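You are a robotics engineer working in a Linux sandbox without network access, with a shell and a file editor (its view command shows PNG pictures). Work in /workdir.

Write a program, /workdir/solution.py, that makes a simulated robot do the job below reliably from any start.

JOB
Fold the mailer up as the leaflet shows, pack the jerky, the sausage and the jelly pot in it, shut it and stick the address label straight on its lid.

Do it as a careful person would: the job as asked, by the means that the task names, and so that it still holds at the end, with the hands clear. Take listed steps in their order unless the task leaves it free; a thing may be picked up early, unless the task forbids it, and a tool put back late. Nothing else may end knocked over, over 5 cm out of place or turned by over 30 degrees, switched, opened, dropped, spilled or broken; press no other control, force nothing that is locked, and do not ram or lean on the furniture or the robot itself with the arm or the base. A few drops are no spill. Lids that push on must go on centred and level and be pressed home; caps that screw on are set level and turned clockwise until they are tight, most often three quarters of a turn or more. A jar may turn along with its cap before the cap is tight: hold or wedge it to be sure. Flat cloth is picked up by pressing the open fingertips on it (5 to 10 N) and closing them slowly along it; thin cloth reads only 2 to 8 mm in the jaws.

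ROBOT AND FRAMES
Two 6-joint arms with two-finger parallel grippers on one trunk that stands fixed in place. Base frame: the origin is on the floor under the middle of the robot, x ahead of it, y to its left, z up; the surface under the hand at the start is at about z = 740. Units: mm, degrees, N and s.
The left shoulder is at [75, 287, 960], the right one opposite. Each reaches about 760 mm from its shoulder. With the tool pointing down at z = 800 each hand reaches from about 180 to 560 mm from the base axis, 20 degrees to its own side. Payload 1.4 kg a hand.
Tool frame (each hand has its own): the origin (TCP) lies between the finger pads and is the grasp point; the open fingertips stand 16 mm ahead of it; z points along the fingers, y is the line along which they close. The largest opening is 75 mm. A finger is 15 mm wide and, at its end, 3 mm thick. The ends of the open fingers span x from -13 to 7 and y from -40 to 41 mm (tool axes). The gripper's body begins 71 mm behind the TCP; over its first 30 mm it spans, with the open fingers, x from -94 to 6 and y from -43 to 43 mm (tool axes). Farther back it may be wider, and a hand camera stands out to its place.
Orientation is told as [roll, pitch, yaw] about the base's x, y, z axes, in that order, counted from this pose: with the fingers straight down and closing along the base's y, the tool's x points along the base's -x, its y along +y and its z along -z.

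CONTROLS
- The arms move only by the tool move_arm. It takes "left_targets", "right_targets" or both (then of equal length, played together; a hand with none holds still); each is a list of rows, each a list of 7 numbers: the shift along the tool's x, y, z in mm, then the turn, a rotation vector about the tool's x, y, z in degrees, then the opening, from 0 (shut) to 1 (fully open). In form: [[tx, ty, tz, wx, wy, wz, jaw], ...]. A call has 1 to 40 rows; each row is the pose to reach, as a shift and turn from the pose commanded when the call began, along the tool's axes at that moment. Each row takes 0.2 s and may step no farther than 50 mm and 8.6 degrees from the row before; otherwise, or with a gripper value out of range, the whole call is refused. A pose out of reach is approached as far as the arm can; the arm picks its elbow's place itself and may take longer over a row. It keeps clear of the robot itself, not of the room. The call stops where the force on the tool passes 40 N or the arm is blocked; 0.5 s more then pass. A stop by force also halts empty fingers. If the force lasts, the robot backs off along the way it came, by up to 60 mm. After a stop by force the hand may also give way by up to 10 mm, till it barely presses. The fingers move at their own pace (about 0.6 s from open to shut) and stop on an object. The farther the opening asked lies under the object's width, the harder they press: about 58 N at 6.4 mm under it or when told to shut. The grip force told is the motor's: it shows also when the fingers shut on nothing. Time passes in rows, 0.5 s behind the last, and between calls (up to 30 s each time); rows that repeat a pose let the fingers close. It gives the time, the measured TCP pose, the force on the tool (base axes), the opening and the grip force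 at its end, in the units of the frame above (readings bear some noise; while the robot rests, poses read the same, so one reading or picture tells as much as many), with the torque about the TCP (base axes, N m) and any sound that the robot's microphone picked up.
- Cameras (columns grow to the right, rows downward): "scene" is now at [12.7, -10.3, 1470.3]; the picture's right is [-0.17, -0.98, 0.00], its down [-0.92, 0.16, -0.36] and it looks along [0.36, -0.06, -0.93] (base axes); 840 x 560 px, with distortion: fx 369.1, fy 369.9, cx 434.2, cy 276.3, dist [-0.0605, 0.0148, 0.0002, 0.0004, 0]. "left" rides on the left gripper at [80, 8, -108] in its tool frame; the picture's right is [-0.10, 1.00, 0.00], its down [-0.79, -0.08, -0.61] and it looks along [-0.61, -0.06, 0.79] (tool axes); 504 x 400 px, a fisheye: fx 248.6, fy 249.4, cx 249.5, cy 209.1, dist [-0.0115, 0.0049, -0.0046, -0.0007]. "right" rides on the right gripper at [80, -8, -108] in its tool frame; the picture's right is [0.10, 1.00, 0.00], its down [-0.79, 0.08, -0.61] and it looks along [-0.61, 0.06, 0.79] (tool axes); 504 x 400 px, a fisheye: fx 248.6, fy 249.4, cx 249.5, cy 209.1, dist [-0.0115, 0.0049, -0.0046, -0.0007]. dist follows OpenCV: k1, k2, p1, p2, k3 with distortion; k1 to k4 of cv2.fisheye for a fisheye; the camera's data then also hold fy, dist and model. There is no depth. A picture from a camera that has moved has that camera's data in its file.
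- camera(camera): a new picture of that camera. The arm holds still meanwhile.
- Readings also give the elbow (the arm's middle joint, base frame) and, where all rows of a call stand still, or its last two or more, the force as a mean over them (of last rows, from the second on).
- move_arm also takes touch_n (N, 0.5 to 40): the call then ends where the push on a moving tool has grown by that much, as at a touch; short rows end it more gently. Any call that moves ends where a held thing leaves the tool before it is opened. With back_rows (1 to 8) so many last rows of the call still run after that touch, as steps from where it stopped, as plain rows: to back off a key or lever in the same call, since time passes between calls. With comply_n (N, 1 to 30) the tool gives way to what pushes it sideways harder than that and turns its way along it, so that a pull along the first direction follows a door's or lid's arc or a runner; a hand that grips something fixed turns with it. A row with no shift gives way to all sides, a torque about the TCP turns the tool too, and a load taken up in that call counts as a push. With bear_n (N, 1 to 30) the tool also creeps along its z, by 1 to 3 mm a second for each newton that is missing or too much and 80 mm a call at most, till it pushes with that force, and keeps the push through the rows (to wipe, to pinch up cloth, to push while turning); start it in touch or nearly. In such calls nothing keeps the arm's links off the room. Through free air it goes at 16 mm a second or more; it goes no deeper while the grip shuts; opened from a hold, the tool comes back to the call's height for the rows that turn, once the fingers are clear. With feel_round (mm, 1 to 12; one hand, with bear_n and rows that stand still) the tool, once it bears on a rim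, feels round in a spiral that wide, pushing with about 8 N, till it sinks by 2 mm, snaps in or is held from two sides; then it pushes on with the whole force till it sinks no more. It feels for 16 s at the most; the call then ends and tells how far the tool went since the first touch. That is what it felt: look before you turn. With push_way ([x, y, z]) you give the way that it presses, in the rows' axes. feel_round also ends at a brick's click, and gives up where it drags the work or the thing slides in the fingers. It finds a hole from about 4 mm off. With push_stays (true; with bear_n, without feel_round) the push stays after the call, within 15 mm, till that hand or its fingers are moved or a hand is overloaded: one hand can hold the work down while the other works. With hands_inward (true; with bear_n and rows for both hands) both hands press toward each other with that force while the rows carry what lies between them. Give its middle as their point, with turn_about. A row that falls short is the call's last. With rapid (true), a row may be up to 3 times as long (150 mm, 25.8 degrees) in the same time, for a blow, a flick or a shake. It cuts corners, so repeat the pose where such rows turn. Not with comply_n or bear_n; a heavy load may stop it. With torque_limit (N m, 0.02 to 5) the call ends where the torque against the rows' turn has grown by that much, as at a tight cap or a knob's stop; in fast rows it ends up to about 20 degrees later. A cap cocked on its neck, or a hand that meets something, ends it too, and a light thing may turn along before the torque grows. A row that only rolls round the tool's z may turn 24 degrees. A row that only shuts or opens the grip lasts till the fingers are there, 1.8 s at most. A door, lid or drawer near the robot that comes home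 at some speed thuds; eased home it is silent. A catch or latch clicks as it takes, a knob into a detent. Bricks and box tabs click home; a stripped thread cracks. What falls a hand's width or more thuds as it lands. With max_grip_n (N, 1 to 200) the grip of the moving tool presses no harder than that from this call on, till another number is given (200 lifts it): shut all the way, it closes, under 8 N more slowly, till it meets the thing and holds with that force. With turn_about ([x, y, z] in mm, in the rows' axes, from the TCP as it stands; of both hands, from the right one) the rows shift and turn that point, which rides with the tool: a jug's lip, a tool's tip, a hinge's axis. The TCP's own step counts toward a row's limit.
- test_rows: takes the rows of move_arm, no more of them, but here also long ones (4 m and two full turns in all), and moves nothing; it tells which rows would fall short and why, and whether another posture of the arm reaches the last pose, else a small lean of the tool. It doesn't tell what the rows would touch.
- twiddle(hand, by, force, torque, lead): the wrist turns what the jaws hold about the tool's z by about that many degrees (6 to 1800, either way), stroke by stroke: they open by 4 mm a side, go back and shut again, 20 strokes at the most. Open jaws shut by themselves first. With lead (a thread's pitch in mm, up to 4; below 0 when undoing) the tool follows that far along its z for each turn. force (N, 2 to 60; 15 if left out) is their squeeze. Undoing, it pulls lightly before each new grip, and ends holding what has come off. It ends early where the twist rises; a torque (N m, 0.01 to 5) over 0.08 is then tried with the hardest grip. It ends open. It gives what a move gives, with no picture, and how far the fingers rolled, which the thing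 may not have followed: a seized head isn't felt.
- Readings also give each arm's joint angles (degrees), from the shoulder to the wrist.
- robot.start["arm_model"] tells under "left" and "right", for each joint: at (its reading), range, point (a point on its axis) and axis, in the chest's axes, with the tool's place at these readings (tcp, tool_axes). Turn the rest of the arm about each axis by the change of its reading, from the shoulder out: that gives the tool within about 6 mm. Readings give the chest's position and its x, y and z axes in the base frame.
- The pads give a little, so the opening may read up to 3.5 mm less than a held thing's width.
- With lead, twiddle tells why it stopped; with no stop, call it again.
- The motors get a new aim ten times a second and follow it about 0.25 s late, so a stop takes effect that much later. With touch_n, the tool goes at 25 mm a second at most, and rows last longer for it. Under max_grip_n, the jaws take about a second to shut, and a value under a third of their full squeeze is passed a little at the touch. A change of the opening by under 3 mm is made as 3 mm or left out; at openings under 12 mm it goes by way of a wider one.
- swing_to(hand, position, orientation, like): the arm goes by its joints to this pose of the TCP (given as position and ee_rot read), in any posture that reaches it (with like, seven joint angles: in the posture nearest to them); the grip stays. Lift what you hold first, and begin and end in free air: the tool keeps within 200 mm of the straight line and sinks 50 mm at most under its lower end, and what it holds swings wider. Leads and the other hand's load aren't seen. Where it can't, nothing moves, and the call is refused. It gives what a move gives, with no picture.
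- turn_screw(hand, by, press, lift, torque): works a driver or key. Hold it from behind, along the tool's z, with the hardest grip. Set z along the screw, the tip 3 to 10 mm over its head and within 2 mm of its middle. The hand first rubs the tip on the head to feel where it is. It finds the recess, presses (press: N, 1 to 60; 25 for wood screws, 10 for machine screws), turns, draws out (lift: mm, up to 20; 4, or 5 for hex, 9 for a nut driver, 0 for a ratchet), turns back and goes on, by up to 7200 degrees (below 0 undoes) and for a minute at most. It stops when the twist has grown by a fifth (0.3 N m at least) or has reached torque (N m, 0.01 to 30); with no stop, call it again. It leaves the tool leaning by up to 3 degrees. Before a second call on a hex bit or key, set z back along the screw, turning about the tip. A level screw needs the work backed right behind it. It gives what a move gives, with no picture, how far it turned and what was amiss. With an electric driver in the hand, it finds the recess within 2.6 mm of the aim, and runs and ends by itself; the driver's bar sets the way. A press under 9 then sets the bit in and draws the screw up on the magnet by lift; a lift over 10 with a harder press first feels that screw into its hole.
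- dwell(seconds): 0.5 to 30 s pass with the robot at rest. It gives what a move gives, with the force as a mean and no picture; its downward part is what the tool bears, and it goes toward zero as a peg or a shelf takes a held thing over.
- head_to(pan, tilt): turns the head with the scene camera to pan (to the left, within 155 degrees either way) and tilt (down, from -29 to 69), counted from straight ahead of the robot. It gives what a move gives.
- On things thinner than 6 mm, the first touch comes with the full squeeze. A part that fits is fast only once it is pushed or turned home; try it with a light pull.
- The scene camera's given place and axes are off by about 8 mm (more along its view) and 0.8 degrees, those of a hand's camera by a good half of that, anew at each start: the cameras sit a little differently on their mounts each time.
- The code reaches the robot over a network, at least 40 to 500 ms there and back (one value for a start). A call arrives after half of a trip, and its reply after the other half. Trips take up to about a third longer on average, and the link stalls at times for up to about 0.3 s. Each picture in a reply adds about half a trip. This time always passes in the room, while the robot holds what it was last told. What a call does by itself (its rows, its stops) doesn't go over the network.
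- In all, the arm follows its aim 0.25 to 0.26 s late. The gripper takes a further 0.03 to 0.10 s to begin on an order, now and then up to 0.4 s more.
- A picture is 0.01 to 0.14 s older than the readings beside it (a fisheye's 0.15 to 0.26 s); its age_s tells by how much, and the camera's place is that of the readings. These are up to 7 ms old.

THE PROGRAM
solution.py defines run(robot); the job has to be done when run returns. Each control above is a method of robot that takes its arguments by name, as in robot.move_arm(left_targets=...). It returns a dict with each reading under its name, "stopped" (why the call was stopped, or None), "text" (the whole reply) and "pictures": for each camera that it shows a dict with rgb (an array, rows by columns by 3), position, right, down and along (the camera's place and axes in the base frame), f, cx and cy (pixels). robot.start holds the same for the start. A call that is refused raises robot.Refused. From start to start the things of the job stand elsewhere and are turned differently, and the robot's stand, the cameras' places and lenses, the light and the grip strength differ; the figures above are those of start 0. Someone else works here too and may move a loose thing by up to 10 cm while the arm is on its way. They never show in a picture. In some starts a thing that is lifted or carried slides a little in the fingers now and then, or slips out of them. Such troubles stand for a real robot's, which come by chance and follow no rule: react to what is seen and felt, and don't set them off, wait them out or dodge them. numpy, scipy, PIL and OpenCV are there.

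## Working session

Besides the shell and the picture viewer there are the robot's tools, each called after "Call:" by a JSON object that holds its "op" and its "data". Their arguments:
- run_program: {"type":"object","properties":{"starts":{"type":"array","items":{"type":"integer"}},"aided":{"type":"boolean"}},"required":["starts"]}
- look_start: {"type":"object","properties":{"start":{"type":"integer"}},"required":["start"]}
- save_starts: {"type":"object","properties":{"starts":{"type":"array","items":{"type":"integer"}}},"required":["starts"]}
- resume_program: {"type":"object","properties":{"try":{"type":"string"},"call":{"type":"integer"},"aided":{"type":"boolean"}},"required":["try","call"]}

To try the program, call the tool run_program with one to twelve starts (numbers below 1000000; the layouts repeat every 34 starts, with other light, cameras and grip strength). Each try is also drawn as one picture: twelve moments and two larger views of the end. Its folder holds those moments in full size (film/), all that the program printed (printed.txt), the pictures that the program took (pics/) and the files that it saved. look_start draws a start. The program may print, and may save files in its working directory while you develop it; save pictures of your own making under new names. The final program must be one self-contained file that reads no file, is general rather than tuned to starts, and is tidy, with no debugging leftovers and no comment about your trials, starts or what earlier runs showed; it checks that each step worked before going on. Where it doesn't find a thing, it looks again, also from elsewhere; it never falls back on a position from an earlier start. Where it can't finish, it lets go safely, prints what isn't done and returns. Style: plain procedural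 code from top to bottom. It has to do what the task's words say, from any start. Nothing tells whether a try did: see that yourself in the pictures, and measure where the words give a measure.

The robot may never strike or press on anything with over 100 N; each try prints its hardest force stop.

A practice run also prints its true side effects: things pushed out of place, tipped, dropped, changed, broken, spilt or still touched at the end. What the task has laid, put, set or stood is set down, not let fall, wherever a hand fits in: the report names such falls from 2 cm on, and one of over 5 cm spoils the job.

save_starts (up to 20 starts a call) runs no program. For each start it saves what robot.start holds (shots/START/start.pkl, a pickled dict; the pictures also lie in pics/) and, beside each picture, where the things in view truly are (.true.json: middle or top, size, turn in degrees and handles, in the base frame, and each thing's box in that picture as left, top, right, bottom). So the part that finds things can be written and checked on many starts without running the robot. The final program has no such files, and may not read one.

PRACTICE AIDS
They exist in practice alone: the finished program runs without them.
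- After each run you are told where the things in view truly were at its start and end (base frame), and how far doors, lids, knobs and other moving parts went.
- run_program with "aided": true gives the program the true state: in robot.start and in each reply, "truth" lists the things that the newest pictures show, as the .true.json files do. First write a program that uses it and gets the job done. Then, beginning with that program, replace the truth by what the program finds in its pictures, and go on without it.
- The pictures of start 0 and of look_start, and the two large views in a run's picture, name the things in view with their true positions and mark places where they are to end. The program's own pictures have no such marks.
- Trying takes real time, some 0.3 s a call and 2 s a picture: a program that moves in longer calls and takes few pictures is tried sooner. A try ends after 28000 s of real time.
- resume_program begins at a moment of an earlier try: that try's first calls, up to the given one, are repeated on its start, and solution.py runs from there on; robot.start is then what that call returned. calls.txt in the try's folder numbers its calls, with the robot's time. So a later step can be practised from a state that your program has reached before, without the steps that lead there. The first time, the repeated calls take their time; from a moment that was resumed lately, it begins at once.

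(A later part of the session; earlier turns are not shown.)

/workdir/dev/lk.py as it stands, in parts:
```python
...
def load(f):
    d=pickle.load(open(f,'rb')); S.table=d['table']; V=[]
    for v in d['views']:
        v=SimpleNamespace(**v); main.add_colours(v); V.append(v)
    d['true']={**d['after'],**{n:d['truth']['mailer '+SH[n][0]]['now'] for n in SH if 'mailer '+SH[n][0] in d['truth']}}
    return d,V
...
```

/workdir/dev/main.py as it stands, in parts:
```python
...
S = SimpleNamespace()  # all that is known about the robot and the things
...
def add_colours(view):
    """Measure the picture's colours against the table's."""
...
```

View /workdir/dev/a.png

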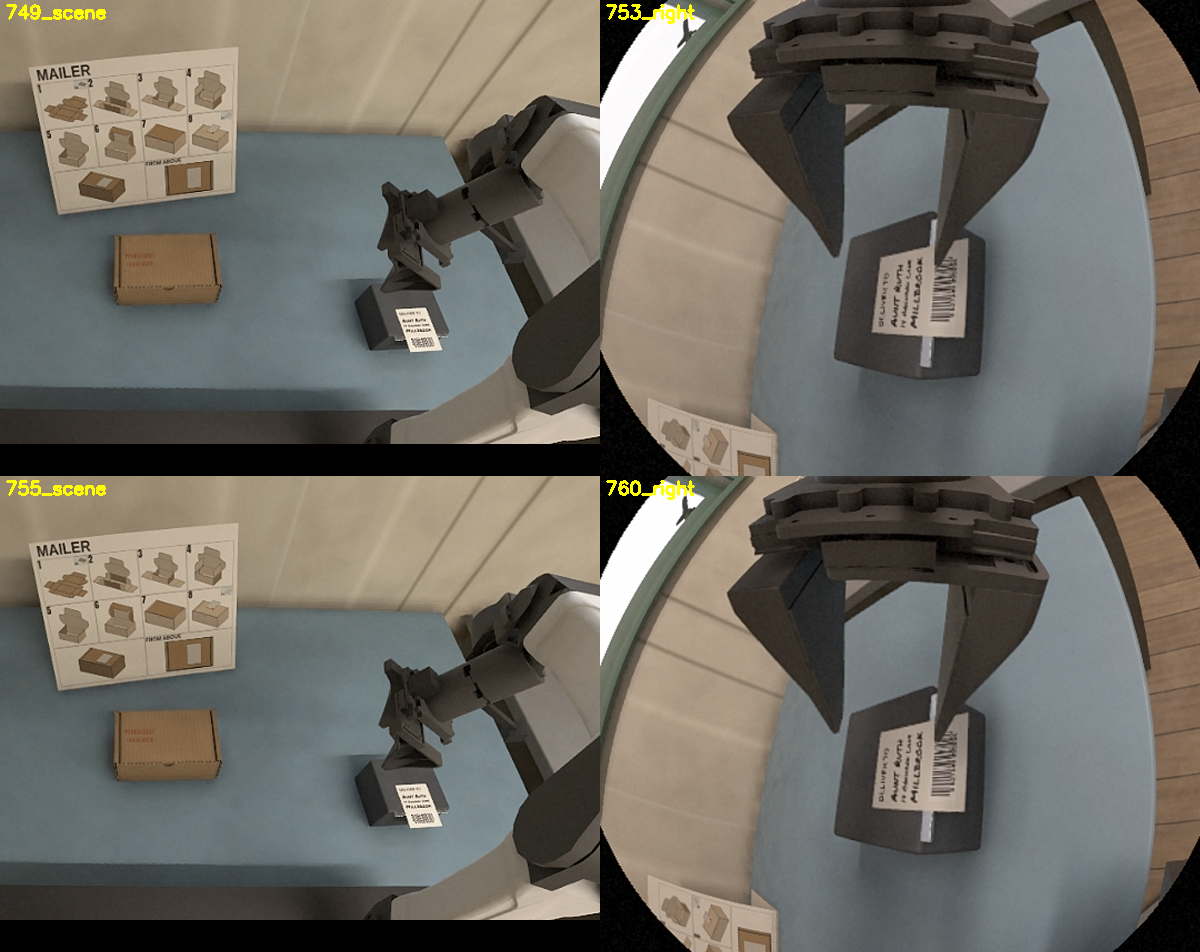

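```bash
cd /workdir; grep -n "^def \|^[A-Z_]* = " src/2_vision.py; sed -n '/^def take_picture/,/^def /p;/^def colour/,/^def /p' src/2_vision.py; sed -n '/^THINGS/,$p' src/2_vision.py
```

```text
3:def add_colours(view):
18:def take_picture(camera):
33:def placed(view, errors):
40:def project(view, points):
58:def sample(image, pixels, outside=0):
62:def square(half, cell):
68:def draw(shape, polygons):
75:def closed_line(corners, spacing):
82:def find_table(view):
97:def over_table(view):
105:def match(view, layers, stencil, middle, half, turns, cell, plane=np.eye(3)):
122:def inside(distance):
127:def jerky_stencil(along, across):
132:def sausage_stencil(along, across):
138:def jelly_stencil(along, across):
143:def label_stencil(along, across):
149:THINGS = {
155:FOODS = ('sausage', 'jerky', 'jelly pot')
158:def colour(view, name):
167:def find_thing(view, name, near, half, raised=0):
181:def card_panels():
207:PANELS = card_panels()
208:RIMS = {name: closed_line([(x, y, 1.5) for x, y in panel[3]], 7) for name, panel in PANELS.items()}
209:RIM_ENDS = np.cumsum([len(rim) for rim in RIMS.values()])[:-1]
210:RIM_NEXT = np.concatenate([np.roll(part, -1) for part in np.split(np.arange(sum(map(len, RIMS.values()))), RIM_ENDS)])
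211:HINGES = list(PANELS)[1:]
214:def card_points(box):
225:def silhouette(view, points):
229:def box_point(x, y, z):
233:def box_way(x, y, z):
237:def in_box(point):
241:def card_evidence(view):
246:def best_shift(evidence, mask, reach):
254:def search_box(view, turns, reach):
266:def rim_edges(view, box, reach):
299:def edge_misses(view, edges, points, normals):
304:def solve(misses, x, mean, spread, scale, rounds=2):
315:def fit_edges(model, mean, spread, reaches):
331:def fit_box(views, loose=()):
342:def disagreement(view):
350:def line_evidence(view):
360:def sketch(view, points):
371:def scan_hinges(views, ranges):
393:def ear_angle(view, name):
401:def look(*hands, **ranges):
427:SCENE_SPREAD = vec(10, 10, 12, .8, .8, .8)
429:CALIBRATION_POSES = (((400, 190, 880), -90, 10, 100), ((380, 60, 870), -90, 45, 90), ((470, 110, 890), -10, 40, 100),
434:def find_blank():
452:def outline_in_hand_view(view):
463:def fingertips_in(views):
481:def adjust(sightings):
507:def calibrate():
def take_picture(camera):
    """A view: a picture with its camera's true place."""
    if camera in SIDE:
        dwell(.5)
    view = SimpleNamespace(**call('camera', camera=camera)['pictures'][camera], camera=camera)
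    view.eye = view.read_eye = vec(*view.position)
    view.axes = view.read_axes = np.column_stack([view.right, view.down, view.along])
    if camera in SIDE:
        p, R = read_pose(camera)
        view.q, view.gap = read_joints(camera), jaw_gap(camera)
        view.read_eye, view.read_axes = R.T @ (view.eye - p), R.T @ view.axes
    add_colours(view)
    return placed(view, S.errors[camera])


def placed(view, errors):
def colour(view, name):
    warmth, greenness, light = view.warmth, view.greenness, view.light
    return {'red': (warmth > .8) & (greenness < -.11),
            'green': (warmth < .85) & (greenness > .12) & (light < 1),
            'gold': (warmth > .75) & (greenness > .06) & (light > .45),
            'cream': (np.abs(warmth - .55) < .25) & (np.abs(greenness) < .12) & (light > .95),
            'white': (np.abs(warmth - .35) < .3) & (light > 1.25)}[name]


def find_thing(view, name, near, half, raised=0):
THINGS = {
    'sausage': SimpleNamespace(size=(140, 38, 36), face=18, stencil=sausage_stencil, colours=('red', 'cream')),
    'jerky': SimpleNamespace(size=(100, 52, 20), face=20, stencil=jerky_stencil, colours=('green', 'cream')),
    'jelly pot': SimpleNamespace(size=(46, 46, 38), face=37, stencil=jelly_stencil, colours=('gold',)),
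    'label': SimpleNamespace(size=(84, 60, 0), face=75, stencil=label_stencil, colours=('white',)),
}
FOODS = ('sausage', 'jerky', 'jelly pot')


def colour(view, name):
    warmth, greenness, light = view.warmth, view.greenness, view.light
    return {'red': (warmth > .8) & (greenness < -.11),
            'green': (warmth < .85) & (greenness > .12) & (light < 1),
            'gold': (warmth > .75) & (greenness > .06) & (light > .45),
            'cream': (np.abs(warmth - .55) < .25) & (np.abs(greenness) < .12) & (light > .95),
            'white': (np.abs(warmth - .35) < .3) & (light > 1.25)}[name]


def find_thing(view, name, near, half, raised=0):
    """A food or the label within `half` of a place: its middle at table height and its turn, or None."""
    thing = THINGS[name]
    layers = [colour(view, shade) for shade in thing.colours]
    middle = vec(near[0], near[1], TABLE_Z + raised + thing.face)
    turns = [0] if name == 'jelly pot' else np.arange(-90, 90, 5)
    _, middle, turn = match(view, layers, thing.stencil, middle, half, turns, 3)
    score, middle, turn = match(view, layers, thing.stencil, middle, 6, turn + np.arange(-5, 5.1, .5), 1)
    found = SimpleNamespace(place=vec(*middle[:2], TABLE_Z), turn=turn, score=score)
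    return found if score > (.55 if name == 'label' else .4) else None


# ---------------------------------------------------------------- the model of the card

def card_panels():
    """name: (parent, a point of its hinge, the way it reaches out from there, its flat outline)."""
    def mirrored(half):
        return half + [(-x, y) for x, y in half[::-1]]

    panels = {
        'floor': (None, (0, 0), (1, 0), mirrored([(100.9, -61.5), (100.9, 61.5)])),
        'front': ('floor', (0, -61.5), (0, -1), mirrored([(97.5, -61.5), (97.5, -131.3), (11, -131.3), (6, -122.5)])),
        'back': ('floor', (0, 61.5), (0, 1), mirrored([(97.5, 61.5), (97.5, 130.7)])),
        'lid': ('back', (0, 130.7), (0, 1), mirrored([(90, 130.7), (90, 250)])),
        'flap': ('lid', (0, 250), (0, 1), mirrored([(85, 250), (85, 294), (80, 305), (72, 311), (63, 313.2)])),
    }
    ear = [(97.5, 64.5), (152, 64.5), (156, 69.5), (156, 112.5), (131, 126.5), (97.5, 128.8)]
    wing = [(90, 132.5), (101, 135), (111, 139.5), (120, 146), (131, 156.5), (150, 184), (150, 221.7), (90, 244.5)]
    for side, s in (('left', -1), ('right', 1)):
        for name, parent, hinge, outline in (
                ('front ear', 'front', 97.5, [(x, -y) for x, y in ear]),
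                ('back ear', 'back', 97.5, ear),
                ('wing', 'lid', 90, wing),
                ('outer', 'floor', 100.9, [(100.9, -63), (169.7, -63), (169.7, 63), (100.9, 63)]),
                ('top', side + ' outer', 169.7, [(169.7, -59), (176.6, -58.5), (176.6, 58.5), (169.7, 59)]),
                ('inner', side + ' top', 176.6, [(176.6, -58.5), (245.5, -55.6), (245.5, 55.6), (176.6, 58.5)])):
            panels[f'{side} {name}'] = (parent, (s * hinge, 0), (s, 0), [(s * x, y) for x, y in outline])
    return panels


PANELS = card_panels()
RIMS = {name: closed_line([(x, y, 1.5) for x, y in panel[3]], 7) for name, panel in PANELS.items()}
RIM_ENDS = np.cumsum([len(rim) for rim in RIMS.values()])[:-1]
RIM_NEXT = np.concatenate([np.roll(part, -1) for part in np.split(np.arange(sum(map(len, RIMS.values()))), RIM_ENDS)])
HINGES = list(PANELS)[1:]


def card_points(box):
    """The rims of all panels and their normals; box holds x, y, yaw and each hinge's angle."""
    frames = {'floor': (rot(Z, box['yaw']), vec(box['x'], box['y'], TABLE_Z))}
    for name in HINGES:
        parent, hinge, (dx, dy), _ = PANELS[name]
        (R, p), fold, hinge = frames[parent], rot((dy, -dx, 0), box[name]), vec(*hinge, 1.5)
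        frames[name] = R @ fold, p + R @ (hinge - fold @ hinge)
    return (np.vstack([RIMS[name] @ R.T + p for name, (R, p) in frames.items()]),
            np.vstack([np.tile(R[:, 2], (len(RIMS[name]), 1)) for name, (R, _) in frames.items()]))


def silhouette(view, points):
    return draw(view.table.shape, np.split(project(view, points), RIM_ENDS))


def box_point(x, y, z):
    return vec(S.box['x'], S.box['y'], TABLE_Z) + box_way(x, y, z)


def box_way(x, y, z):
    return rot(Z, S.box['yaw']) @ vec(x, y, z)


def in_box(point):
    return (point - box_point(0, 0, 0)) @ rot(Z, S.box['yaw'])


def card_evidence(view):
    """1 where the picture shows card, -1 where it shows the table."""
    return (view.card & over_table(view)).astype(np.float32) - view.table


def best_shift(evidence, mask, reach):
    """The score of the best shift of a mask over the evidence, and that shift in pixels."""
    padded = cv2.copyMakeBorder(evidence, reach, reach, reach, reach, cv2.BORDER_CONSTANT)
    score = cv2.matchTemplate(padded, mask.astype(np.float32), cv2.TM_CCORR)
    _, best, _, shift = cv2.minMaxLoc(score)
    return best, vec(*shift) - reach


def search_box(view, turns, reach):
    """Shift and turn the whole model to where it covers the card in the scene picture best."""
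    evidence, tries = card_evidence(view), []
    for turn in turns:
        box = {**S.box, 'yaw': wrap(S.box['yaw'] + turn)}
        tries.append((*best_shift(evidence, silhouette(view, card_points(box)[0]), reach), box))
    _, shift, S.box = max(tries, key=lambda item: item[0])
    ground = box_point(0, 0, 0) + square(3 * reach, 2).reshape(-1, 3)
    miss = project(view, ground) - project(view, box_point(0, 0, 0)) - shift
    S.box['x'], S.box['y'], _ = ground[np.argmin(np.hypot(*miss.T))]


def rim_edges(view, box, reach):
    """Where the card's outline against the table is seen, within `reach` pixels of the model's.

    Gives the rim points concerned, their face (+-1.5 mm), their outward normals in the picture
    and the seen edge's coordinate along each normal.
    """
    points, normals = card_points(box)
    mask = (silhouette(view, points + 1.5 * normals) | silhouette(view, points - 1.5 * normals)).astype(np.float32)
    middles = (points + points[RIM_NEXT]) / 2
    pixels = project(view, middles)
    across = unit((project(view, points[RIM_NEXT]) - project(view, points)) @ [[0, 1], [-1, 0]] + 1e-9)
    index, outward = np.tile(np.arange(len(points)), 2), np.vstack([across, -across])
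    thick = (project(view, middles + 1.5 * normals) - pixels)[index]
    face = np.sign((thick * outward).sum(1))
    pixels = pixels[index] + face[:, None] * thick
    free = sum(sample(mask, pixels + k * outward, 1) for k in (2, 4)) < .05
    index, outward, face, pixels = index[free], outward[free], face[free], pixels[free]

    offsets = np.arange(-reach - 4, reach + 4.1, .5)
    scan = pixels[:, None] + offsets[:, None] * outward[:, None]
    warmth, redness = sample(view.warmth, scan, .5), sample(view.redness, scan)
    card_to_table = (np.minimum(warmth[:, :-14], warmth[:, 2:-12]) > .72) & \
                    (np.maximum(warmth[:, 12:-2], warmth[:, 14:]) < .27)
    fall, offsets = redness[:, 5:-9] - redness[:, 9:-5], offsets[8:-8]
    before, here, after = fall[:, :-2], fall[:, 1:-1], fall[:, 2:]
    peak = card_to_table[:, 1:-1] & (here >= before) & (here > after)
    exact = offsets + .25 * (before - after) / np.minimum(before - 2 * here + after, -1e-6)
    nearest = np.argmin(np.where(peak, np.abs(offsets), np.inf), 1)
    seen = (pixels * outward).sum(1) + exact[np.arange(len(index)), nearest]
    found = peak.any(1)
    return SimpleNamespace(index=index[found], face=1.5 * face[found], outward=outward[found], seen=seen[found])


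def edge_misses(view, edges, points, normals):
    spots = (points[edges.index] + points[RIM_NEXT[edges.index]]) / 2 + edges.face[:, None] * normals[edges.index]
    return (project(view, spots) * edges.outward).sum(1) - edges.seen


def solve(misses, x, mean, spread, scale, rounds=2):
    """Gauss-Newton steps on misses (pixels), shy of those beyond `scale`, with a prior on x."""
    for _ in range(rounds):
        miss = misses(x)
        slope = np.column_stack([misses(x + .01 * d) - miss for d in np.diag(spread)]) / .01
        weight = .25 / (1 + (miss / scale) ** 2)
        normal = slope.T @ (slope * weight[:, None]) + np.eye(len(x))
        x = x - spread * np.linalg.solve(normal, slope.T @ (weight * miss) + (x - mean) / spread)
    return x


def fit_edges(model, mean, spread, reaches):
    """Fit x, where model(x) gives a box and views, to the card's outline; gives x and the edges used."""
    x = mean
    for reach in reaches:
        box, views = model(x)
        edges = [rim_edges(view, box, reach) for view in views]

        def misses(trial):
            trial_box, trial_views = model(trial)
            card = card_points(trial_box)
            return np.concatenate([edge_misses(view, part, *card) for view, part in zip(trial_views, edges)])

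        x = solve(misses, x, mean, spread, reach / 4)
    return x, edges


def fit_box(views, loose=()):
    """Bring the model in line with the views; `loose` names the hinges that may have moved far."""
    names = ['x', 'y', 'yaw'] + HINGES
    spread = vec(10, 10, 5, *(.1 if name in S.fixed else 15 if name in loose else 1 if abs(S.box[name]) < 5 else 4
                              for name in HINGES))
    x, edges = fit_edges(lambda x: (dict(zip(names, x)), views), vec(*(S.box[name] for name in names)),
                         spread, (10, 6, 3, 3))
    S.box = dict(zip(names, x))
    return edges


def disagreement(view):
    """The share of the card in the picture that the model does not account for, either way."""
    evidence, mask = card_evidence(view), silhouette(view, card_points(S.box)[0])
    wrong = np.where(mask > 0, evidence < 0, evidence > 0).astype(np.uint8)
    wrong = cv2.erode(wrong, np.ones((3, 3))) & cv2.dilate(mask, np.ones((41, 41)))
    return wrong.sum() / max(1, (mask * np.abs(evidence)).sum())


def line_evidence(view):
    """Positive along cut edges and borders of the card, slightly negative on its smooth faces."""
    known = (view.card | view.table).astype(np.uint8)
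    known = cv2.erode(cv2.morphologyEx(known, cv2.MORPH_CLOSE, np.ones((5, 5))), np.ones((5, 5)))
    shade = np.log(view.light)
    slope = cv2.GaussianBlur(np.hypot(*np.gradient(shade)), (0, 0), 1)
    plain = np.median(slope[view.card]) if view.card.any() else 0
    return (np.clip((slope - plain) / .04, 0, 1) - .15).astype(np.float32) * known


def sketch(view, points):
    """The model's picture: 1 on its panels, 2 on the rims that are in sight."""
    image, rims = np.zeros(view.table.shape, np.uint8), np.split(points, RIM_ENDS)
    pixels = np.split(np.round(16 * project(view, points)).astype(np.int32), RIM_ENDS)
    depth = [np.linalg.norm(rim.mean(0) - view.eye) + 1000 * (rim[:, 2].max() < TABLE_Z + 8) for rim in rims]
    for index in np.argsort(depth)[::-1]:
        cv2.fillPoly(image, [pixels[index]], 1, shift=4)
        cv2.polylines(image, [pixels[index]], True, 2, 2, shift=4)
    return image


def scan_hinges(views, ranges):
    """Try each of these hinges through its range and keep the angle that fits the pictures best."""
    evidence = [(card_evidence(view), 2 * line_evidence(view)) for view in views] if ranges else []

    def score(angles):
        points = card_points({**S.box, **angles})[0]
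        total = -sum(abs(angle - ranges[name][0]) for name, angle in angles.items())
        for view, (card, lines) in zip(views, evidence):
            image = sketch(view, points)
            total += card[image > 0].sum() * .3 + lines[image == 2].sum()
        return total

    if 'flap' in ranges:  # the lid and its flap can only be told together
        S.box.update(max(({'lid': lid, 'flap': flap} for lid in np.arange(*ranges['lid'][1:], 7.)
                          for flap in np.arange(*ranges['flap'][1:], 13.)), key=score))
    for name, (_, low, high) in ranges.items():
        S.box.update(max(({name: angle} for angle in np.arange(low, high + 1, 4.)), key=score))
    for reach, step in ((12, 3), (3, 1)):
        for name in ranges:
            S.box.update(max(({name: S.box[name] + change} for change in range(-reach, reach + 1, step)), key=score))


def ear_angle(view, name):
    """The angle at which an ear's cut edge lies best on the lines of the picture."""
    index, angles = list(PANELS).index(name), np.arange(30, 111, 2)
    edge = (np.abs(RIMS[name][:, :2]) > (104, 66)).all(1)
    rims = np.array([np.split(card_points({**S.box, name: angle})[0], RIM_ENDS)[index][edge] for angle in angles])
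    return angles[np.argmax(sample(line_evidence(view), project(view, rims)).mean(1) - .001 * np.abs(angles - 88))]


def look(*hands, **ranges):
    """Update the model from the scene camera and these hands' cameras.

    Each range is (expected, lowest, highest) for a hinge that was just worked on.
    """
    views = [take_picture(camera) for camera in ('scene', *hands)]
    ranges = {name.replace('_', ' '): limits for name, limits in ranges.items() if name.replace('_', ' ') not in S.fixed}
    S.box.update({name: limits[0] for name, limits in ranges.items()})
    start, fits = S.box.copy(), []
    searches = ((), 0), ((-10, -5, 0, 5, 10), 25), (range(-60, 61, 5), 90), (range(0, 360, 6), 130)
    for turns, reach in searches[:3] if S.fixed else searches:
        if reach:
            S.box = start.copy()
            search_box(views[0], turns, reach)
        for _ in range(2 if ranges else 1):
            scan_hinges(views, ranges)
            fit_box(views, ranges)
        fits.append((disagreement(views[0]) + .004 * len(fits), S.box))
        if fits[-1][0] < .02 + .004 * len(fits):
            break
    S.box = min(fits, key=lambda fit: fit[0])[1]
    return views


# ---------------------------------------------------------------- calibration

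SCENE_SPREAD = vec(10, 10, 12, .8, .8, .8)
# For the left hand, mirrored for the right: fingertips, bearing and size of the tilt, camera's bearing.
CALIBRATION_POSES = (((400, 190, 880), -90, 10, 100), ((380, 60, 870), -90, 45, 90), ((470, 110, 890), -10, 40, 100),
                     ((400, 120, 870), -90, 45, 180), ((340, 40, 900), 0, 5, 170), ((450, -60, 880), -30, 40, 200),
                     ((350, 130, 890), 160, 10, 130))


def find_blank():
    """Find the table and the flat blank, and fit the scene camera's place to its outline."""
    view = take_picture('scene')
    find_table(view)
    S.box = {'x': 400, 'y': -50, 'yaw': 0, **dict.fromkeys(HINGES, 0)}
    for turns, reach in ((range(0, 360, 10), 170), (range(0, 360, 6), 60), (range(-12, 13, 2), 30)):
        search_box(view, turns, reach)

    def model(x):
        return {**S.box, 'x': x[0], 'y': x[1], 'yaw': x[2]}, [placed(view, x[3:])]

    x, (edges,) = fit_edges(model, np.r_[S.box['x'], S.box['y'], S.box['yaw'], S.errors['scene']],
                            np.r_[30, 30, 10, SCENE_SPREAD], (12, 8, 5, 3, 3))
    S.box, (view,) = model(x)
    S.errors['scene'] = x[3:]
    return (view, edges) if len(edges.seen) > 100 and disagreement(view) < .05 else None


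def outline_in_hand_view(view):
    """The blank's edges in a picture whose camera is some degrees off its reading."""
    _, shift = best_shift(card_evidence(view), silhouette(view, card_points(S.box)[0]), 45)
    guess = np.r_[0, 0, 0, view.axes @ np.degrees(vec(shift[1], -shift[0], 0) / view.f)]

    def model(x):
        return S.box, [SimpleNamespace(**{**vars(view), 'eye': view.eye + x[:3], 'axes': from_turn(x[3:]) @ view.axes})]

    return fit_edges(model, guess, vec(8, 8, 8, 3, 3, 3), (25, 15, 8, 4, 3))[1][0]


def fingertips_in(views):
    """Pairs of a corner of an open fingertip, in the tool's frame, and the pixel that shows it."""
    first, pairs = views[0], []
    for s in (1, -1):
        corner = vec(7, s * (first.gap / 2 + 1.2), TIP[2])
        expected = project(SimpleNamespace(**{**vars(first), 'eye': first.read_eye, 'axes': first.read_axes}), corner)
        pixels = expected + square(22, .25)[..., :2]
        patches = [sample(view.light, pixels) for view in views]
        shade = np.mean([patch / np.percentile(patch, 70) for patch in patches], 0)
        dark = (shade < (np.percentile(shade, 4) + np.percentile(shade, 70)) / 2).astype(np.uint8)
        blobs = cv2.connectedComponents(dark)[1]
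        finger = pixels[blobs == np.bincount(blobs[-1], dark[-1]).argmax()]
        end = finger[finger[:, 1] < finger[:, 1].min() + 2]
        if np.ptp(end[:, 0]) < 9:
            pairs.append((corner, vec(end[:, 0].mean(), end[:, 1].min())))
    return pairs


def adjust(sightings):
    """Fit the blank's place and the errors of all cameras and arms to the sightings together."""
    fingertips = {hand: fingertips_in([view for view, _ in sightings if view.camera == hand]) for hand in SIDE}

    def unpack(x):
        return {**S.box, 'x': x[0], 'y': x[1], 'yaw': x[2]}, {'scene': x[3:9], 'left': x[9:24], 'right': x[24:]}

    def misses(x):
        box, errors = unpack(x)
        card, parts = card_points(box), []
        for view, edges in sightings:
            view = placed(view, errors[view.camera])
            parts.append(edge_misses(view, edges, *card))
            if view.camera in SIDE:
                p, R = true_pose(view.camera, view.q, errors[view.camera])
                parts += [2 * (project(view, p + R @ corner) - pixel) for corner, pixel in fingertips[view.camera]]
        return np.concatenate(parts)

    mean = np.r_[S.box['x'], S.box['y'], S.box['yaw'], np.zeros(36)]
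    x = np.r_[mean[:3], S.errors['scene'], np.zeros(30)]
    for scale in (100, 5, 1.5):
        x = solve(misses, x, mean, np.r_[30, 30, 10, SCENE_SPREAD, ARM_SPREAD, ARM_SPREAD], scale)
    S.box, S.errors = unpack(x)
    return np.median(np.abs(misses(x)))


def calibrate():
    """Show the flat blank to each hand's camera from several sides."""
    for pan, tilt in ((0, 62), (-8, 66), (8, 58)):
        call('head_to', pan=pan, tilt=tilt)
        S.errors = {'scene': np.zeros(6), 'left': np.zeros(15), 'right': np.zeros(15)}
        park('left', 'right')
        sightings = [find_blank()]
        if not sightings[0]:
            continue
        for hand, s in SIDE.items():
            for point, bearing, lead, camera_side in CALIBRATION_POSES:
                R = tilted(rot(Z, s * bearing) @ X, lead, rot(Z, s * camera_side) @ X)
                travel(hand, tip(vec(1, s, 1) * point, R, OPEN))
                view = take_picture(hand)
                sightings.append((view, outline_in_hand_view(view)))
            park(hand)
        before = box_point(0, 250, 0), box_point(0, -130, 0)
        look()
        undisturbed = np.abs(np.subtract(before, (box_point(0, 250, 0), box_point(0, -130, 0)))).max() < 3
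        if undisturbed and adjust(sightings) < .8:
            return
    raise Failure('the flat blank was not found, or the cameras could not be calibrated on it')
```

```bash
cd /workdir; sed -n 1,17p src/2_vision.py; sed -n 105,148p src/2_vision.py; cat > dev/t70.py <<'E'
import sys,glob,os; sys.path.insert(0,'/workdir/dev')
from main import *
np.set_printoptions(precision=2,suppress=True,linewidth=200)
v=SimpleNamespace(rgb=cv2.imread('/workdir/runs/118_start92/pics/753_right.png')[...,::-1].copy(),camera='right')
import json; j=json.load(open('/workdir/runs/118_start92/pics/753_right.json')); print(j)
for k in j: setattr(v,k,j[k])
S.table=None
add_colours(v)
for name,(x,y) in dict(label=(860,290),label2=(955,250),feeder=(860,340),table=(1050,300),wall=(700,250),bar=(928,350),finger=(970,170)).items():
    u,w=503-int((x-600)*504/600),399-int(y*504/600)
    if name=='label': u,w=503-int((905-600)*504/600),399-int(258*504/600)
    print(name,v.light[w,u],v.warmth[w,u],v.greenness[w,u])
E
python dev/t70.py; sed -n 1,60p runs/119_start108/log.txt | cut -c1-200 | head -0; grep -n "== 6" -A45 runs/119_start108/log.txt | cut -c1-200
```

```text
# ---------------------------------------------------------------- pictures

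def add_colours(view):
    """Measure the picture's colours against the table's."""
    red, green, blue = cv2.split(cv2.GaussianBlur(view.rgb.astype(np.float32), (0, 0), .8) + 1)
    warmth, greenness = np.log(red / blue), np.log(green / np.sqrt(red * blue))
    lit = red + green + blue > 90
    table_warmth = np.percentile(cv2.blur(warmth, (7, 7))[lit], 6)
    view.warmth = (warmth - table_warmth) / .8  # 0 on the table, 1 on card, about 0.4 on grey
    bare = lit & (np.abs(view.warmth) < .1)
    view.greenness = greenness - np.median(greenness[bare])
    view.light = green / np.median(green[bare])
    view.redness = red - np.exp(table_warmth) * blue  # zero on the table, in light or shade
    view.table = (view.warmth < .22) & (np.abs(view.greenness) < .08) & (view.light > .3)
    view.card = (np.abs(view.warmth - 1.1) < .35) & (np.abs(view.greenness) < .09)


def match(view, layers, stencil, middle, half, turns, cell, plane=np.eye(3)):
    """The best score, place and turn of a flat stencil laid on a plane through `middle`."""
    reach = 85
    ground = middle + square(half + reach, cell) @ plane.T
    pixels = project(view, ground)
    maps = np.dstack([sample(layer.astype(np.float32), pixels) for layer in layers])
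    offsets, best = square(reach, cell), (-np.inf, middle, 0)
    for turn in turns:
        along, across, _ = np.moveaxis(np.abs(offsets @ rot(Z, turn)), -1, 0)
        weights = np.dstack(stencil(along, across)).astype(np.float32)
        score = cv2.matchTemplate(maps, weights / weights.clip(0).sum(), cv2.TM_CCORR)
        row, column = np.unravel_index(score.argmax(), score.shape)
        if score.max() > best[0]:
            best = score.max(), ground[row + len(offsets) // 2, column + len(offsets) // 2], turn
    return best


def inside(distance):
    """1 within a border and 0 beyond it, with a soft step; `distance` counts outward."""
    return np.clip(.5 - distance / 2, 0, 1)


def jerky_stencil(along, across):
    box, sticker = (inside(np.maximum(along - a, across - b)) for a, b in ((50, 26), (42, 19.5)))
    return box - 1.5 * sticker, .3 * sticker - .6 * (box - sticker)


def sausage_stencil(along, across):
    out = np.hypot(np.maximum(along - 51, 0), across) - 19
    band = inside(along - 28)
    return inside(out) * (2 - 2 * band) - inside(out - 8) * (1 - band), (2 * inside(out) - inside(out - 6)) * band * .5


def jelly_stencil(along, across):
    out = np.hypot(along, across) - 23
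    return [2 * inside(out) - inside(out - 7)]


def label_stencil(along, across):
    out = np.maximum(along - 42, across - 30)
    return [2 * inside(out) - inside(out - 8) - .8 * inside(out + 7)]


# size: length, width, height; face: the height of what its stencil shows
{'position': [186.9, -456.2, 974.6], 'right': [0.6745, 0.0737, 0.7345], 'down': [-0.1702, -0.9527, 0.2519], 'along': [0.7183, -0.295, -0.6301], 'f': 248.6, 'cx': 249.5, 'cy': 209.1, 'fy': 249.4, 'dist': [-0.0115, 0.0049, -0.0046, -0.0007], 'model': 'fisheye', 'age_s': 0.22}
label 1.3117326 0.51084626 -0.034187313
label2 1.043847 0.46676058 -0.030712346
feeder 0.28897357 0.34050795 -0.042091437
table 1.0652196 0.034770817 0.0035135783
wall 1.4356447 0.64568055 -0.004132537
bar 1.3788426 0.20809996 -0.049710102
finger 0.27152202 0.6427586 -0.028275862
301:== 6 locking the right side call 385 t638 real 916
302-  386 hook:1297  r[266 -9 91]g0
303-  387 hook:1298  r[265 -7 19]g0
304-  388 hook:1299  r[264 -7  1]g0
305-  389 hook:1301  r[265 -10  3]g0
306-  390 creep_to_edg:1277  r[263 -9  2]g0
307-  391 creep_to_edg:1284  r[262 -9  2]g0
308-  392 creep_to_edg:1284  r[260 -6  2]g0
309-  393 creep_to_edg:1284  r[256 -6  2]g0
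310-  394 creep_to_edg:1284  r[252 -5  1]g0
311-  395 creep_to_edg:1284  r[249 -5  2]g0
312-  396 creep_to_edg:1284  r[247 -5  2]g0
313-  397 creep_to_edg:1284  r[246 -5  1]g0
314-  398 creep_to_edg:1284  r[245 -4  2]g0
315-  399 creep_to_edg:1284  r[245 -5  2]g0
316-  400 creep_to_edg:1286  r[245 -5  1]g0
317-  401 hook:1303 ro=5 rt=3 ri=3 r[244 -5 22]g0
318-  402 hook:1304 ro=0 rt=1 ri=1 r[256 -7 22]g0
319-  403 creep_to_edg:1277  r[256 -9  4]g0
320-  404 creep_to_edg:1284  r[256 -8  3]g0
321-  405 creep_to_edg:1284  r[255 -8  3]g0
322-  406 creep_to_edg:1284  r[255 -7  2]g0
323-  407 creep_to_edg:1284  r[254 -7  1]g0
324-  408 creep_to_edg:1284  r[251 -6  1]g0
325-  409 creep_to_edg:1284  r[247 -6  2]g0
326-  410 creep_to_edg:1284  r[247 -6  1]g0
327-  411 creep_to_edg:1284  r[246 -6  1]g0
328-  412 creep_to_edg:1284  r[246 -6  1]g0
329-  413 creep_to_edg:1284  r[245 -5  1]g0
330-  414 creep_to_edg:1286  r[245 -5  1]g0
331-  415 hook:1309 ro=6 rt=5 ri=4 r[242 -6 23]g0
332-  416 hook:1310 ro=12 rt=11 ri=10 r[232 -5 52]g0
333-  417 raise_side:1511 rbe=89 ro=85 rt=7 ri=6 r[103 -9 122]g0
334-  420 LOOK raise_side:1512 d0.009 0.6s err -5.1,8.3,0.5 ro=84/86 rt=6/6 ri=2/6
335-  421 roll_over:1533 ro=90 r[120  2 107]g75
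336-  422 roll_over:1534 rt=70 ri=23 r[86 -9 77]g72
337-  423 roll_down:1539  r[78 -2 76]g52 STOP stopped in row 6 (right hand): the force on the tool passed its limit at 44 N (the readings are from afte
338-  424 roll_down:1539  l[-44 -17  2]g0
339-  425 release_floo:1442 M381,64,0 y-90 t0 F=81 B=88 ro=88 rt=74 l[-61 -23 106]g0
340-  426 lock_side:1567 M437,88,0 y-85 t0 rfe=95 ro=90 rt=73 ri=18 r[60 62 74]g29
341-  427 lock_side:1568 M439,110,0 y-88 t0 B=86 lid=-10 rfe=90 ro=75 rt=41 ri=9 r[94 31 19]g0
342-  428 lock_side:1571 M446,129,0 y-92 t0 ro=57 r[97 25 12]g14
343-  429 lock_side:1572 ro=54 r[101 26  7]g14
344-  430 lock_side:1574  r[102 26  6]g0
345-  431 lock_side:1575  r[102 26  6]g0
346-  432 lock_side:1576 M446,131,0 y-92 t0 r[105 24  3]g0
```

```bash
cd /workdir; for s in 77 99 73 100 65; do echo "--- $s"; grep -n "raise_side\|roll_over\|roll_down\|release_fl\|lock_side" runs/119_start$s/log.txt | cut -c1-150 | head -18; done; cat dev/clr.py | head -70; cat dev/t61.py
```

```text
--- 77
314:  399 raise_side:1511 ro=88 rt=7 ri=6 r[ 98 -9 128]g0
315:  402 LOOK raise_side:1512 d0.028 3.7s err -2.4,0.3,-0.1 rbe=83/89 ro=83/88 rt=-2/7 ri=4/6
316:  403 roll_over:1533 ro=90 rt=9 ri=8 r[117  4 110]g75
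317:  404 roll_over:1534 rt=98 ri=17 r[88 -6 61]g72
318:  405 roll_down:1539 ri=62 r[91 19 28]g28
319:  406 release_floo:1442 M381,181,0 y-88 t0 F=86 B=89 rfe=90 l[-58 -24 108]g0
320:  407 lock_side:1567 M387,183,0 y-88 t0 r[85 26 26]g29
321:  408 lock_side:1568 M394,194,1 y-90 t0 B=87 lid=-13 rt=71 ri=109 r[83 29 25]g9
322:  409 lock_side:1571 rt=69 r[85 28 21]g14
323:  410 lock_side:1572 M394,192,0 y-90 t0 r[86 36 28]g15
324:  411 lock_side:1574 rt=72 r[86 36 28]g9
325:  412 lock_side:1575  r[86 36 28]g9
326:  413 lock_side:1576  r[87 33 24]g9
327:  414 lock_side:1577 M395,191,9 y-91 t5 rt=95 ri=85 r[87 33 22]g20 heard:click, click
328:  415 lock_side:1578 M393,187,1 y-90 t0 F=87 r[89 34 26]g14
329:  416 lock_side:1582 M392,185,0 y-90 t0 r[91 35 27]g35
330:  417 lock_side:1583  r[ 94 33 110]g35
--- 99
368:  482 raise_side:1511 ro=87 rt=7 ri=6 r[101 -8 125]g0
369:  485 LOOK raise_side:1512 d0.005 0.7s err -2.7,4.1,-0.6 lbe=-24/-28 rw=-2/1 ro=87/87 rt=7/6 ri=0/6
370:  486 roll_over:1533 ro=90 r[120  3 108]g75
371:  487 roll_over:1534 ro=89 rt=98 ri=16 r[90 -7 60]g72
372:  488 roll_down:1539 ro=90 ri=61 r[91 21 27]g29
373:  489 release_floo:1442 M400,160,0 y-87 t0 F=86 lid=-11 l[-60 -19 111]g0
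374:  490 lock_side:1567 M406,162,0 y-87 t0 r[88 28 24]g29
375:  491 lock_side:1568 M414,175,3 y-91 t1 B=90 rt=69 ri=111 r[86 31 24]g8
376:  492 lock_side:1571 M414,171,0 y-91 t0 rt=72 ri=103 r[87 30 23]g14
377:  493 lock_side:1572 M415,171,2 y-90 t2 r[87 32 25]g14
378:  494 lock_side:1574 M417,173,3 y-90 t2 rt=78 r[88 33 24]g9
379:  495 lock_side:1575  r[87 33 24]g9
380:  496 lock_side:1576  r[89 29 19]g9
381:  497 lock_side:1577 M415,171,9 y-90 t5 lid=-12 rt=95 ri=85 r[90 31 18]g20 heard:click, click
382:  498 lock_side:1578 M414,168,0 y-89 t0 F=88 r[91 35 24]g14
383:  499 lock_side:1582  r[94 35 24]g35
384:  500 lock_side:1583  r[ 96 34 108]g35
--- 73
328:  412 raise_side:1511 ro=86 rt=7 ri=6 r[101 -9 124]g0
329:  415 LOOK raise_side:1512 d0.012 0.6s err 2.4,0.7,-0.3 ro=84/86 rt=6/6 ri=13/6
330:  416 roll_over:1533 rfe=90 ro=90 r[121  4 107]g74
331:  417 roll_over:1534 rt=68 ri=25 r[88 -8 77]g71
332:  418 roll_down:1539 rt=99 ri=61 r[91 23 28]g28
333:  419 release_floo:1442 M371,55,0 y-86 t0 B=88 l[-59 -19 111]g0
334:  420 lock_side:1567 M374,55,0 y-86 t0 r[89 28 22]g29
335:  421 lock_side:1568 M386,72,3 y-90 t1 B=86 rt=67 ri=113 r[85 32 23]g8
336:  422 lock_side:1571 M385,68,0 y-90 t0 lid=-9 rt=70 ri=105 r[85 32 23]g13
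337:  423 lock_side:1572  r[86 35 24]g13
338:  424 lock_side:1574 M388,68,2 y-90 t1 ri=109 r[87 35 25]g9
339:  425 lock_side:1575  r[87 35 25]g9
340:  426 lock_side:1576 rt=72 r[89 33 21]g9
341:  427 lock_side:1577 M387,67,11 y-90 t6 rt=95 ri=85 r[92 33 19]g20 heard:click, click
342:  428 lock_side:1578 M387,62,1 y-90 t0 B=88 r[91 35 23]g14
343:  429 lock_side:1582 M386,58,0 y-89 t0 r[94 35 23]g35
344:  430 lock_side:1583  r[ 94 34 112]g35
--- 100
340:  431 raise_side:1511 ro=85 rt=7 ri=6 r[101 -10 121]g0
341:  434 LOOK raise_side:1512 d0.030 3.9s err -3.6,-3.8,0.2 ro=83/86 rt=8/6 ri=6/6
342:  435 roll_over:1533 rfe=90 ro=90 r[121  2 104]g75
343:  436 roll_over:1534 rt=70 ri=22 r[ 88 -10 77]g71
344:  437 roll_down:1539 rt=99 ri=60 r[90 18 28]g29
345:  438 release_floo:1442 M377,34,0 y-86 t0 lid=-9 l[-58 -15 112]g0
346:  439 lock_side:1567 M385,36,0 y-86 t0 B=88 ri=62 r[87 29 23]g29
347:  440 lock_side:1568 M399,51,4 y-91 t2 B=86 rt=71 ri=109 r[83 35 24]g9
348:  441 lock_side:1571 M398,47,0 y-91 t0 rt=69 r[87 30 20]g14
349:  442 lock_side:1572 M398,44,0 y-91 t0 r[89 37 25]g14
350:  443 lock_side:1574  r[89 38 25]g9
351:  444 lock_side:1575  r[89 38 25]g9
352:  445 lock_side:1576 rt=71 r[91 36 22]g9
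353:  446 lock_side:1577 M399,43,3 y-91 t1 r[88 36 22]g20
354:  447 lock_side:1578 M397,44,0 y-90 t0 r[87 38 26]g14
355:  448 lock_side:1574 M398,45,2 y-90 t1 r[88 38 25]g9
356:  449 lock_side:1575  r[89 38 25]g9
357:  450 lock_side:1576  r[91 35 22]g9
--- 65
402:  505 raise_side:1511 ro=86 rt=7 ri=6 r[102 -8 122]g0
403:  508 LOOK raise_side:1512 d0.003 0.6s err -0.3,7.4,0.2 lfe=-21/-27 rw=-3/2 ro=84/86 rt=2/6 ri=-0/6
404:  509 roll_over:1533 ro=90 r[119  2 109]g75
405:  510 roll_over:1534 rt=75 ri=37 r[87 -8 62]g72
406:  511 roll_down:1539 rt=99 ri=59 r[91 19 27]g30
407:  512 release_floo:1442 M377,156,1 y-85 t0 lid=-11 l[-56 -19 113]g0
408:  513 lock_side:1567 M382,155,0 y-85 t0 ri=62 r[91 26 21]g30
409:  514 lock_side:1568 M395,173,3 y-90 t1 B=84 rt=68 ri=112 r[85 31 23]g8
410:  515 lock_side:1571 M395,170,0 y-90 t0 rt=70 ri=105 r[86 31 22]g13
411:  516 lock_side:1572 M395,170,2 y-90 t1 r[85 30 24]g13
412:  517 lock_side:1574 rt=68 ri=112 r[87 31 25]g9
413:  518 lock_side:1575  r[87 31 24]g9
414:  519 lock_side:1576 B=88 rt=82 ri=99 r[88 29 18]g9 heard:click, click
415:  520 lock_side:1577 M395,170,9 y-90 t5 rt=95 ri=86 r[89 30 17]g20
416:  521 lock_side:1578 M396,165,0 y-90 t0 r[92 34 23]g14
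417:  522 lock_side:1582 M395,160,0 y-89 t0 r[94 34 24]g35
418:  523 lock_side:1583  r[ 96 33 110]g35
import sys; sys.path.insert(0,'/workdir/dev')
from main import *
import main
from scipy.spatial import cKDTree
np.set_printoptions(precision=1,suppress=True,linewidth=200)
S.errors={'scene':np.zeros(6),'left':np.zeros(15),'right':np.zeros(15)}
def fill(outline,c=3):
    o=np.array(outline,np.float32); g=np.mgrid[o[:,0].min():o[:,0].max()+.1:c,o[:,1].min():o[:,1].max()+.1:c].reshape(2,-1).T
    g=g[[cv2.pointPolygonTest(o,tuple(map(float,p)),False)>=0 for p in g]]
    return np.vstack([np.c_[g,np.full(len(g),1.5)],closed_line([(x,y,1.5) for x,y in outline],c)])
FACE={n:fill(p[3]) for n,p in PANELS.items()}
def frames(box):
    F={'floor':(rot(Z,box['yaw']),vec(box['x'],box['y'],TABLE_Z))}
    for name in HINGES:
        parent,hinge,(dx,dy),_=PANELS[name]; (R,p),fold,hinge=F[parent],rot((dy,-dx,0),box[name]),vec(*hinge,1.5)
        F[name]=R@fold,p+R@(hinge-fold@hinge)
    return F
class Card:
    def __init__(s,box,skip=()):
        F=frames(box); N=[n for n in F if n not in skip]; s.P=np.vstack([FACE[n]@F[n][0].T+F[n][1] for n in N]); s.n=np.concatenate([[n]*len(FACE[n]) for n in N]); s.t=cKDTree(s.P)
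    def clear(s,pose,dmin=14):
        H=hand_points(pose[2] or 0); H=H[16-H[:,2]>=dmin]; W=pose[0]+H@pose[1].T; d,i=s.t.query(W,distance_upper_bound=40); d=np.minimum(d-1.5,38); dt=W[:,2]-TABLE_Z
        k=np.argmin(np.minimum(d,dt)); return min(d[k],dt[k]),('table' if dt[k]<d[k] else s.n[min(i[k],len(s.n)-1)]),H[k].round()
_c={}
def hand_points(gap):
    gap=round(gap/4)*4
    if gap in _c: return _c[gap]
    P=[]
    for d in np.r_[0:40:4,40:88:6]:
        x0=np.interp(d,[0,20,40,60,76,87],[-6,-21,-38,-55,-94,-94]); x1=7+3*min(d/60,1); t=np.interp(d,[0,30,87],[3,8,30])
        for s in(1,-1):
            for x in np.linspace(x0,x1,int((x1-x0)/5)+2): P.append((x,s*(gap/2+t*np.interp(x,[x0,x0*.5,7],[.6,1,1])),16-d)); P.append((x,s*gap/2,16-d))
    for z in(-71,-85,-101):
        for x in np.arange(-94,7,10):
            for y in np.arange(-60,61,10):
                if z==-71 or abs(y)==60 or x in(-94,6): P.append((x,y,z))
    for z in range(-105,-230,-12):
        for a in range(0,360,24): P.append((-44+33*cos_sin(a)[0],33*cos_sin(a)[1],z))
    for x in range(10,75,8): P.append((x,0,-105))
    for a in(-1,0,1):
        for b in(-1,0,1):
            for c in(-1,0,1): P.append((90+17*a,18*b,-118+17*c))
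    _c[gap]=np.array(P,float); return _c[gap]
def setbox(x=385,y=-30,yaw=-90,**k):
    S.box={'x':x,'y':y,'yaw':yaw,**dict.fromkeys(HINGES,0),**{n.replace('_',' '):v for n,v in k.items()}}; return S.box
def ck(run,k):
    import pickle,glob,os,re
    n=int(re.search(rf'\b{k}@(\d+)',open(f'/workdir/runs/{run}/printed.txt').read()).group(1))
    t=float(open(f'/workdir/runs/{run}/calls.txt').read().split('\n')[n-1].split()[1]) if n else 0
    c=[]
    for f in glob.glob('/workdir/dev/ck2/*.pkl'):
        if abs(float(os.path.basename(f).split('_')[0])-t)<3:
            a,b=pickle.load(open(f,'rb'))
            if b['n']==n and b['k']==k: c.append((abs(float(os.path.basename(f).split('_')[0])-t),-os.path.getmtime(f),a))
    vars(S).update(min(c,key=lambda x:x[:2])[2]); return len(c)
def layout(d):
    import pickle
    vars(S).update(pickle.loads(pickle.dumps(d))); S.walls=vec(750,S.table.left+40); S.wariness=dict.fromkeys(FOODS,0); S.packed=[]
from clr import *
S.walls=vec(750,600)
def seg(a,b,n=6): return [(a[0]+(b[0]-a[0])*t, a[1]@from_turn(t*to_turn(a[1].T@b[1])),0) for t in np.linspace(0,1,n)]
for side,y in (('right',-35),('left',-30)):
  for back,lid,ear,est in ((84,-42,-40,-40),(84,-42,-33,-33),(80,-35,-28,-28),(78,-25,-20,-35),(76,-45,-35,-35),(84,-45,-46,-46),(78,-20,-12,-9),(88,-5,-38,-38),(88,10,-38,-38)):
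    setbox(x=392,y=y,front=85,back=back,lid=lid,**{side+'_back_ear':ear,side+'_front_ear':88})
    C=Card(S.box); start=min(est-22,60) if est>-10 else -60
    P=[on_ear(side,'back',start,(55,8,104)),on_ear(side,'back',start,(55,8,4)),on_ear(side,'back',start),on_ear(side,'back',start+15),on_ear(side,'back',start+30)]
    print(side,back,lid,ear,est,'ease',[round(ease(side,p)) for p in P],end=' ')
    for a,b in zip(P[:3],P[1:]):
        r=[C.clear(p,0) for p in seg(a,b)]
        print('|',' '.join(f'{c:.0f}{n[-3:-2]}' for c,n,_ in r),end=' ')
    print(*(in_box(p[0]+p[1]@TIP).round() for p in P[2:]))
for side,y in (('right',-35),('left',-30)):
  for x in (372,392):
    setbox(x=x,y=y,front=85,back=84,lid=-40,**{side+'_back_ear':-35,side+'_front_ear':-35}); C=Card(S.box)
    P=[on_ear(side,'front',-60,(0,0,100)),on_ear(side,'front',-60)]
    print([round(ease(side,p)) for p in P],[round(C.clear(p,0)[0]) for p in seg(*P)])
```

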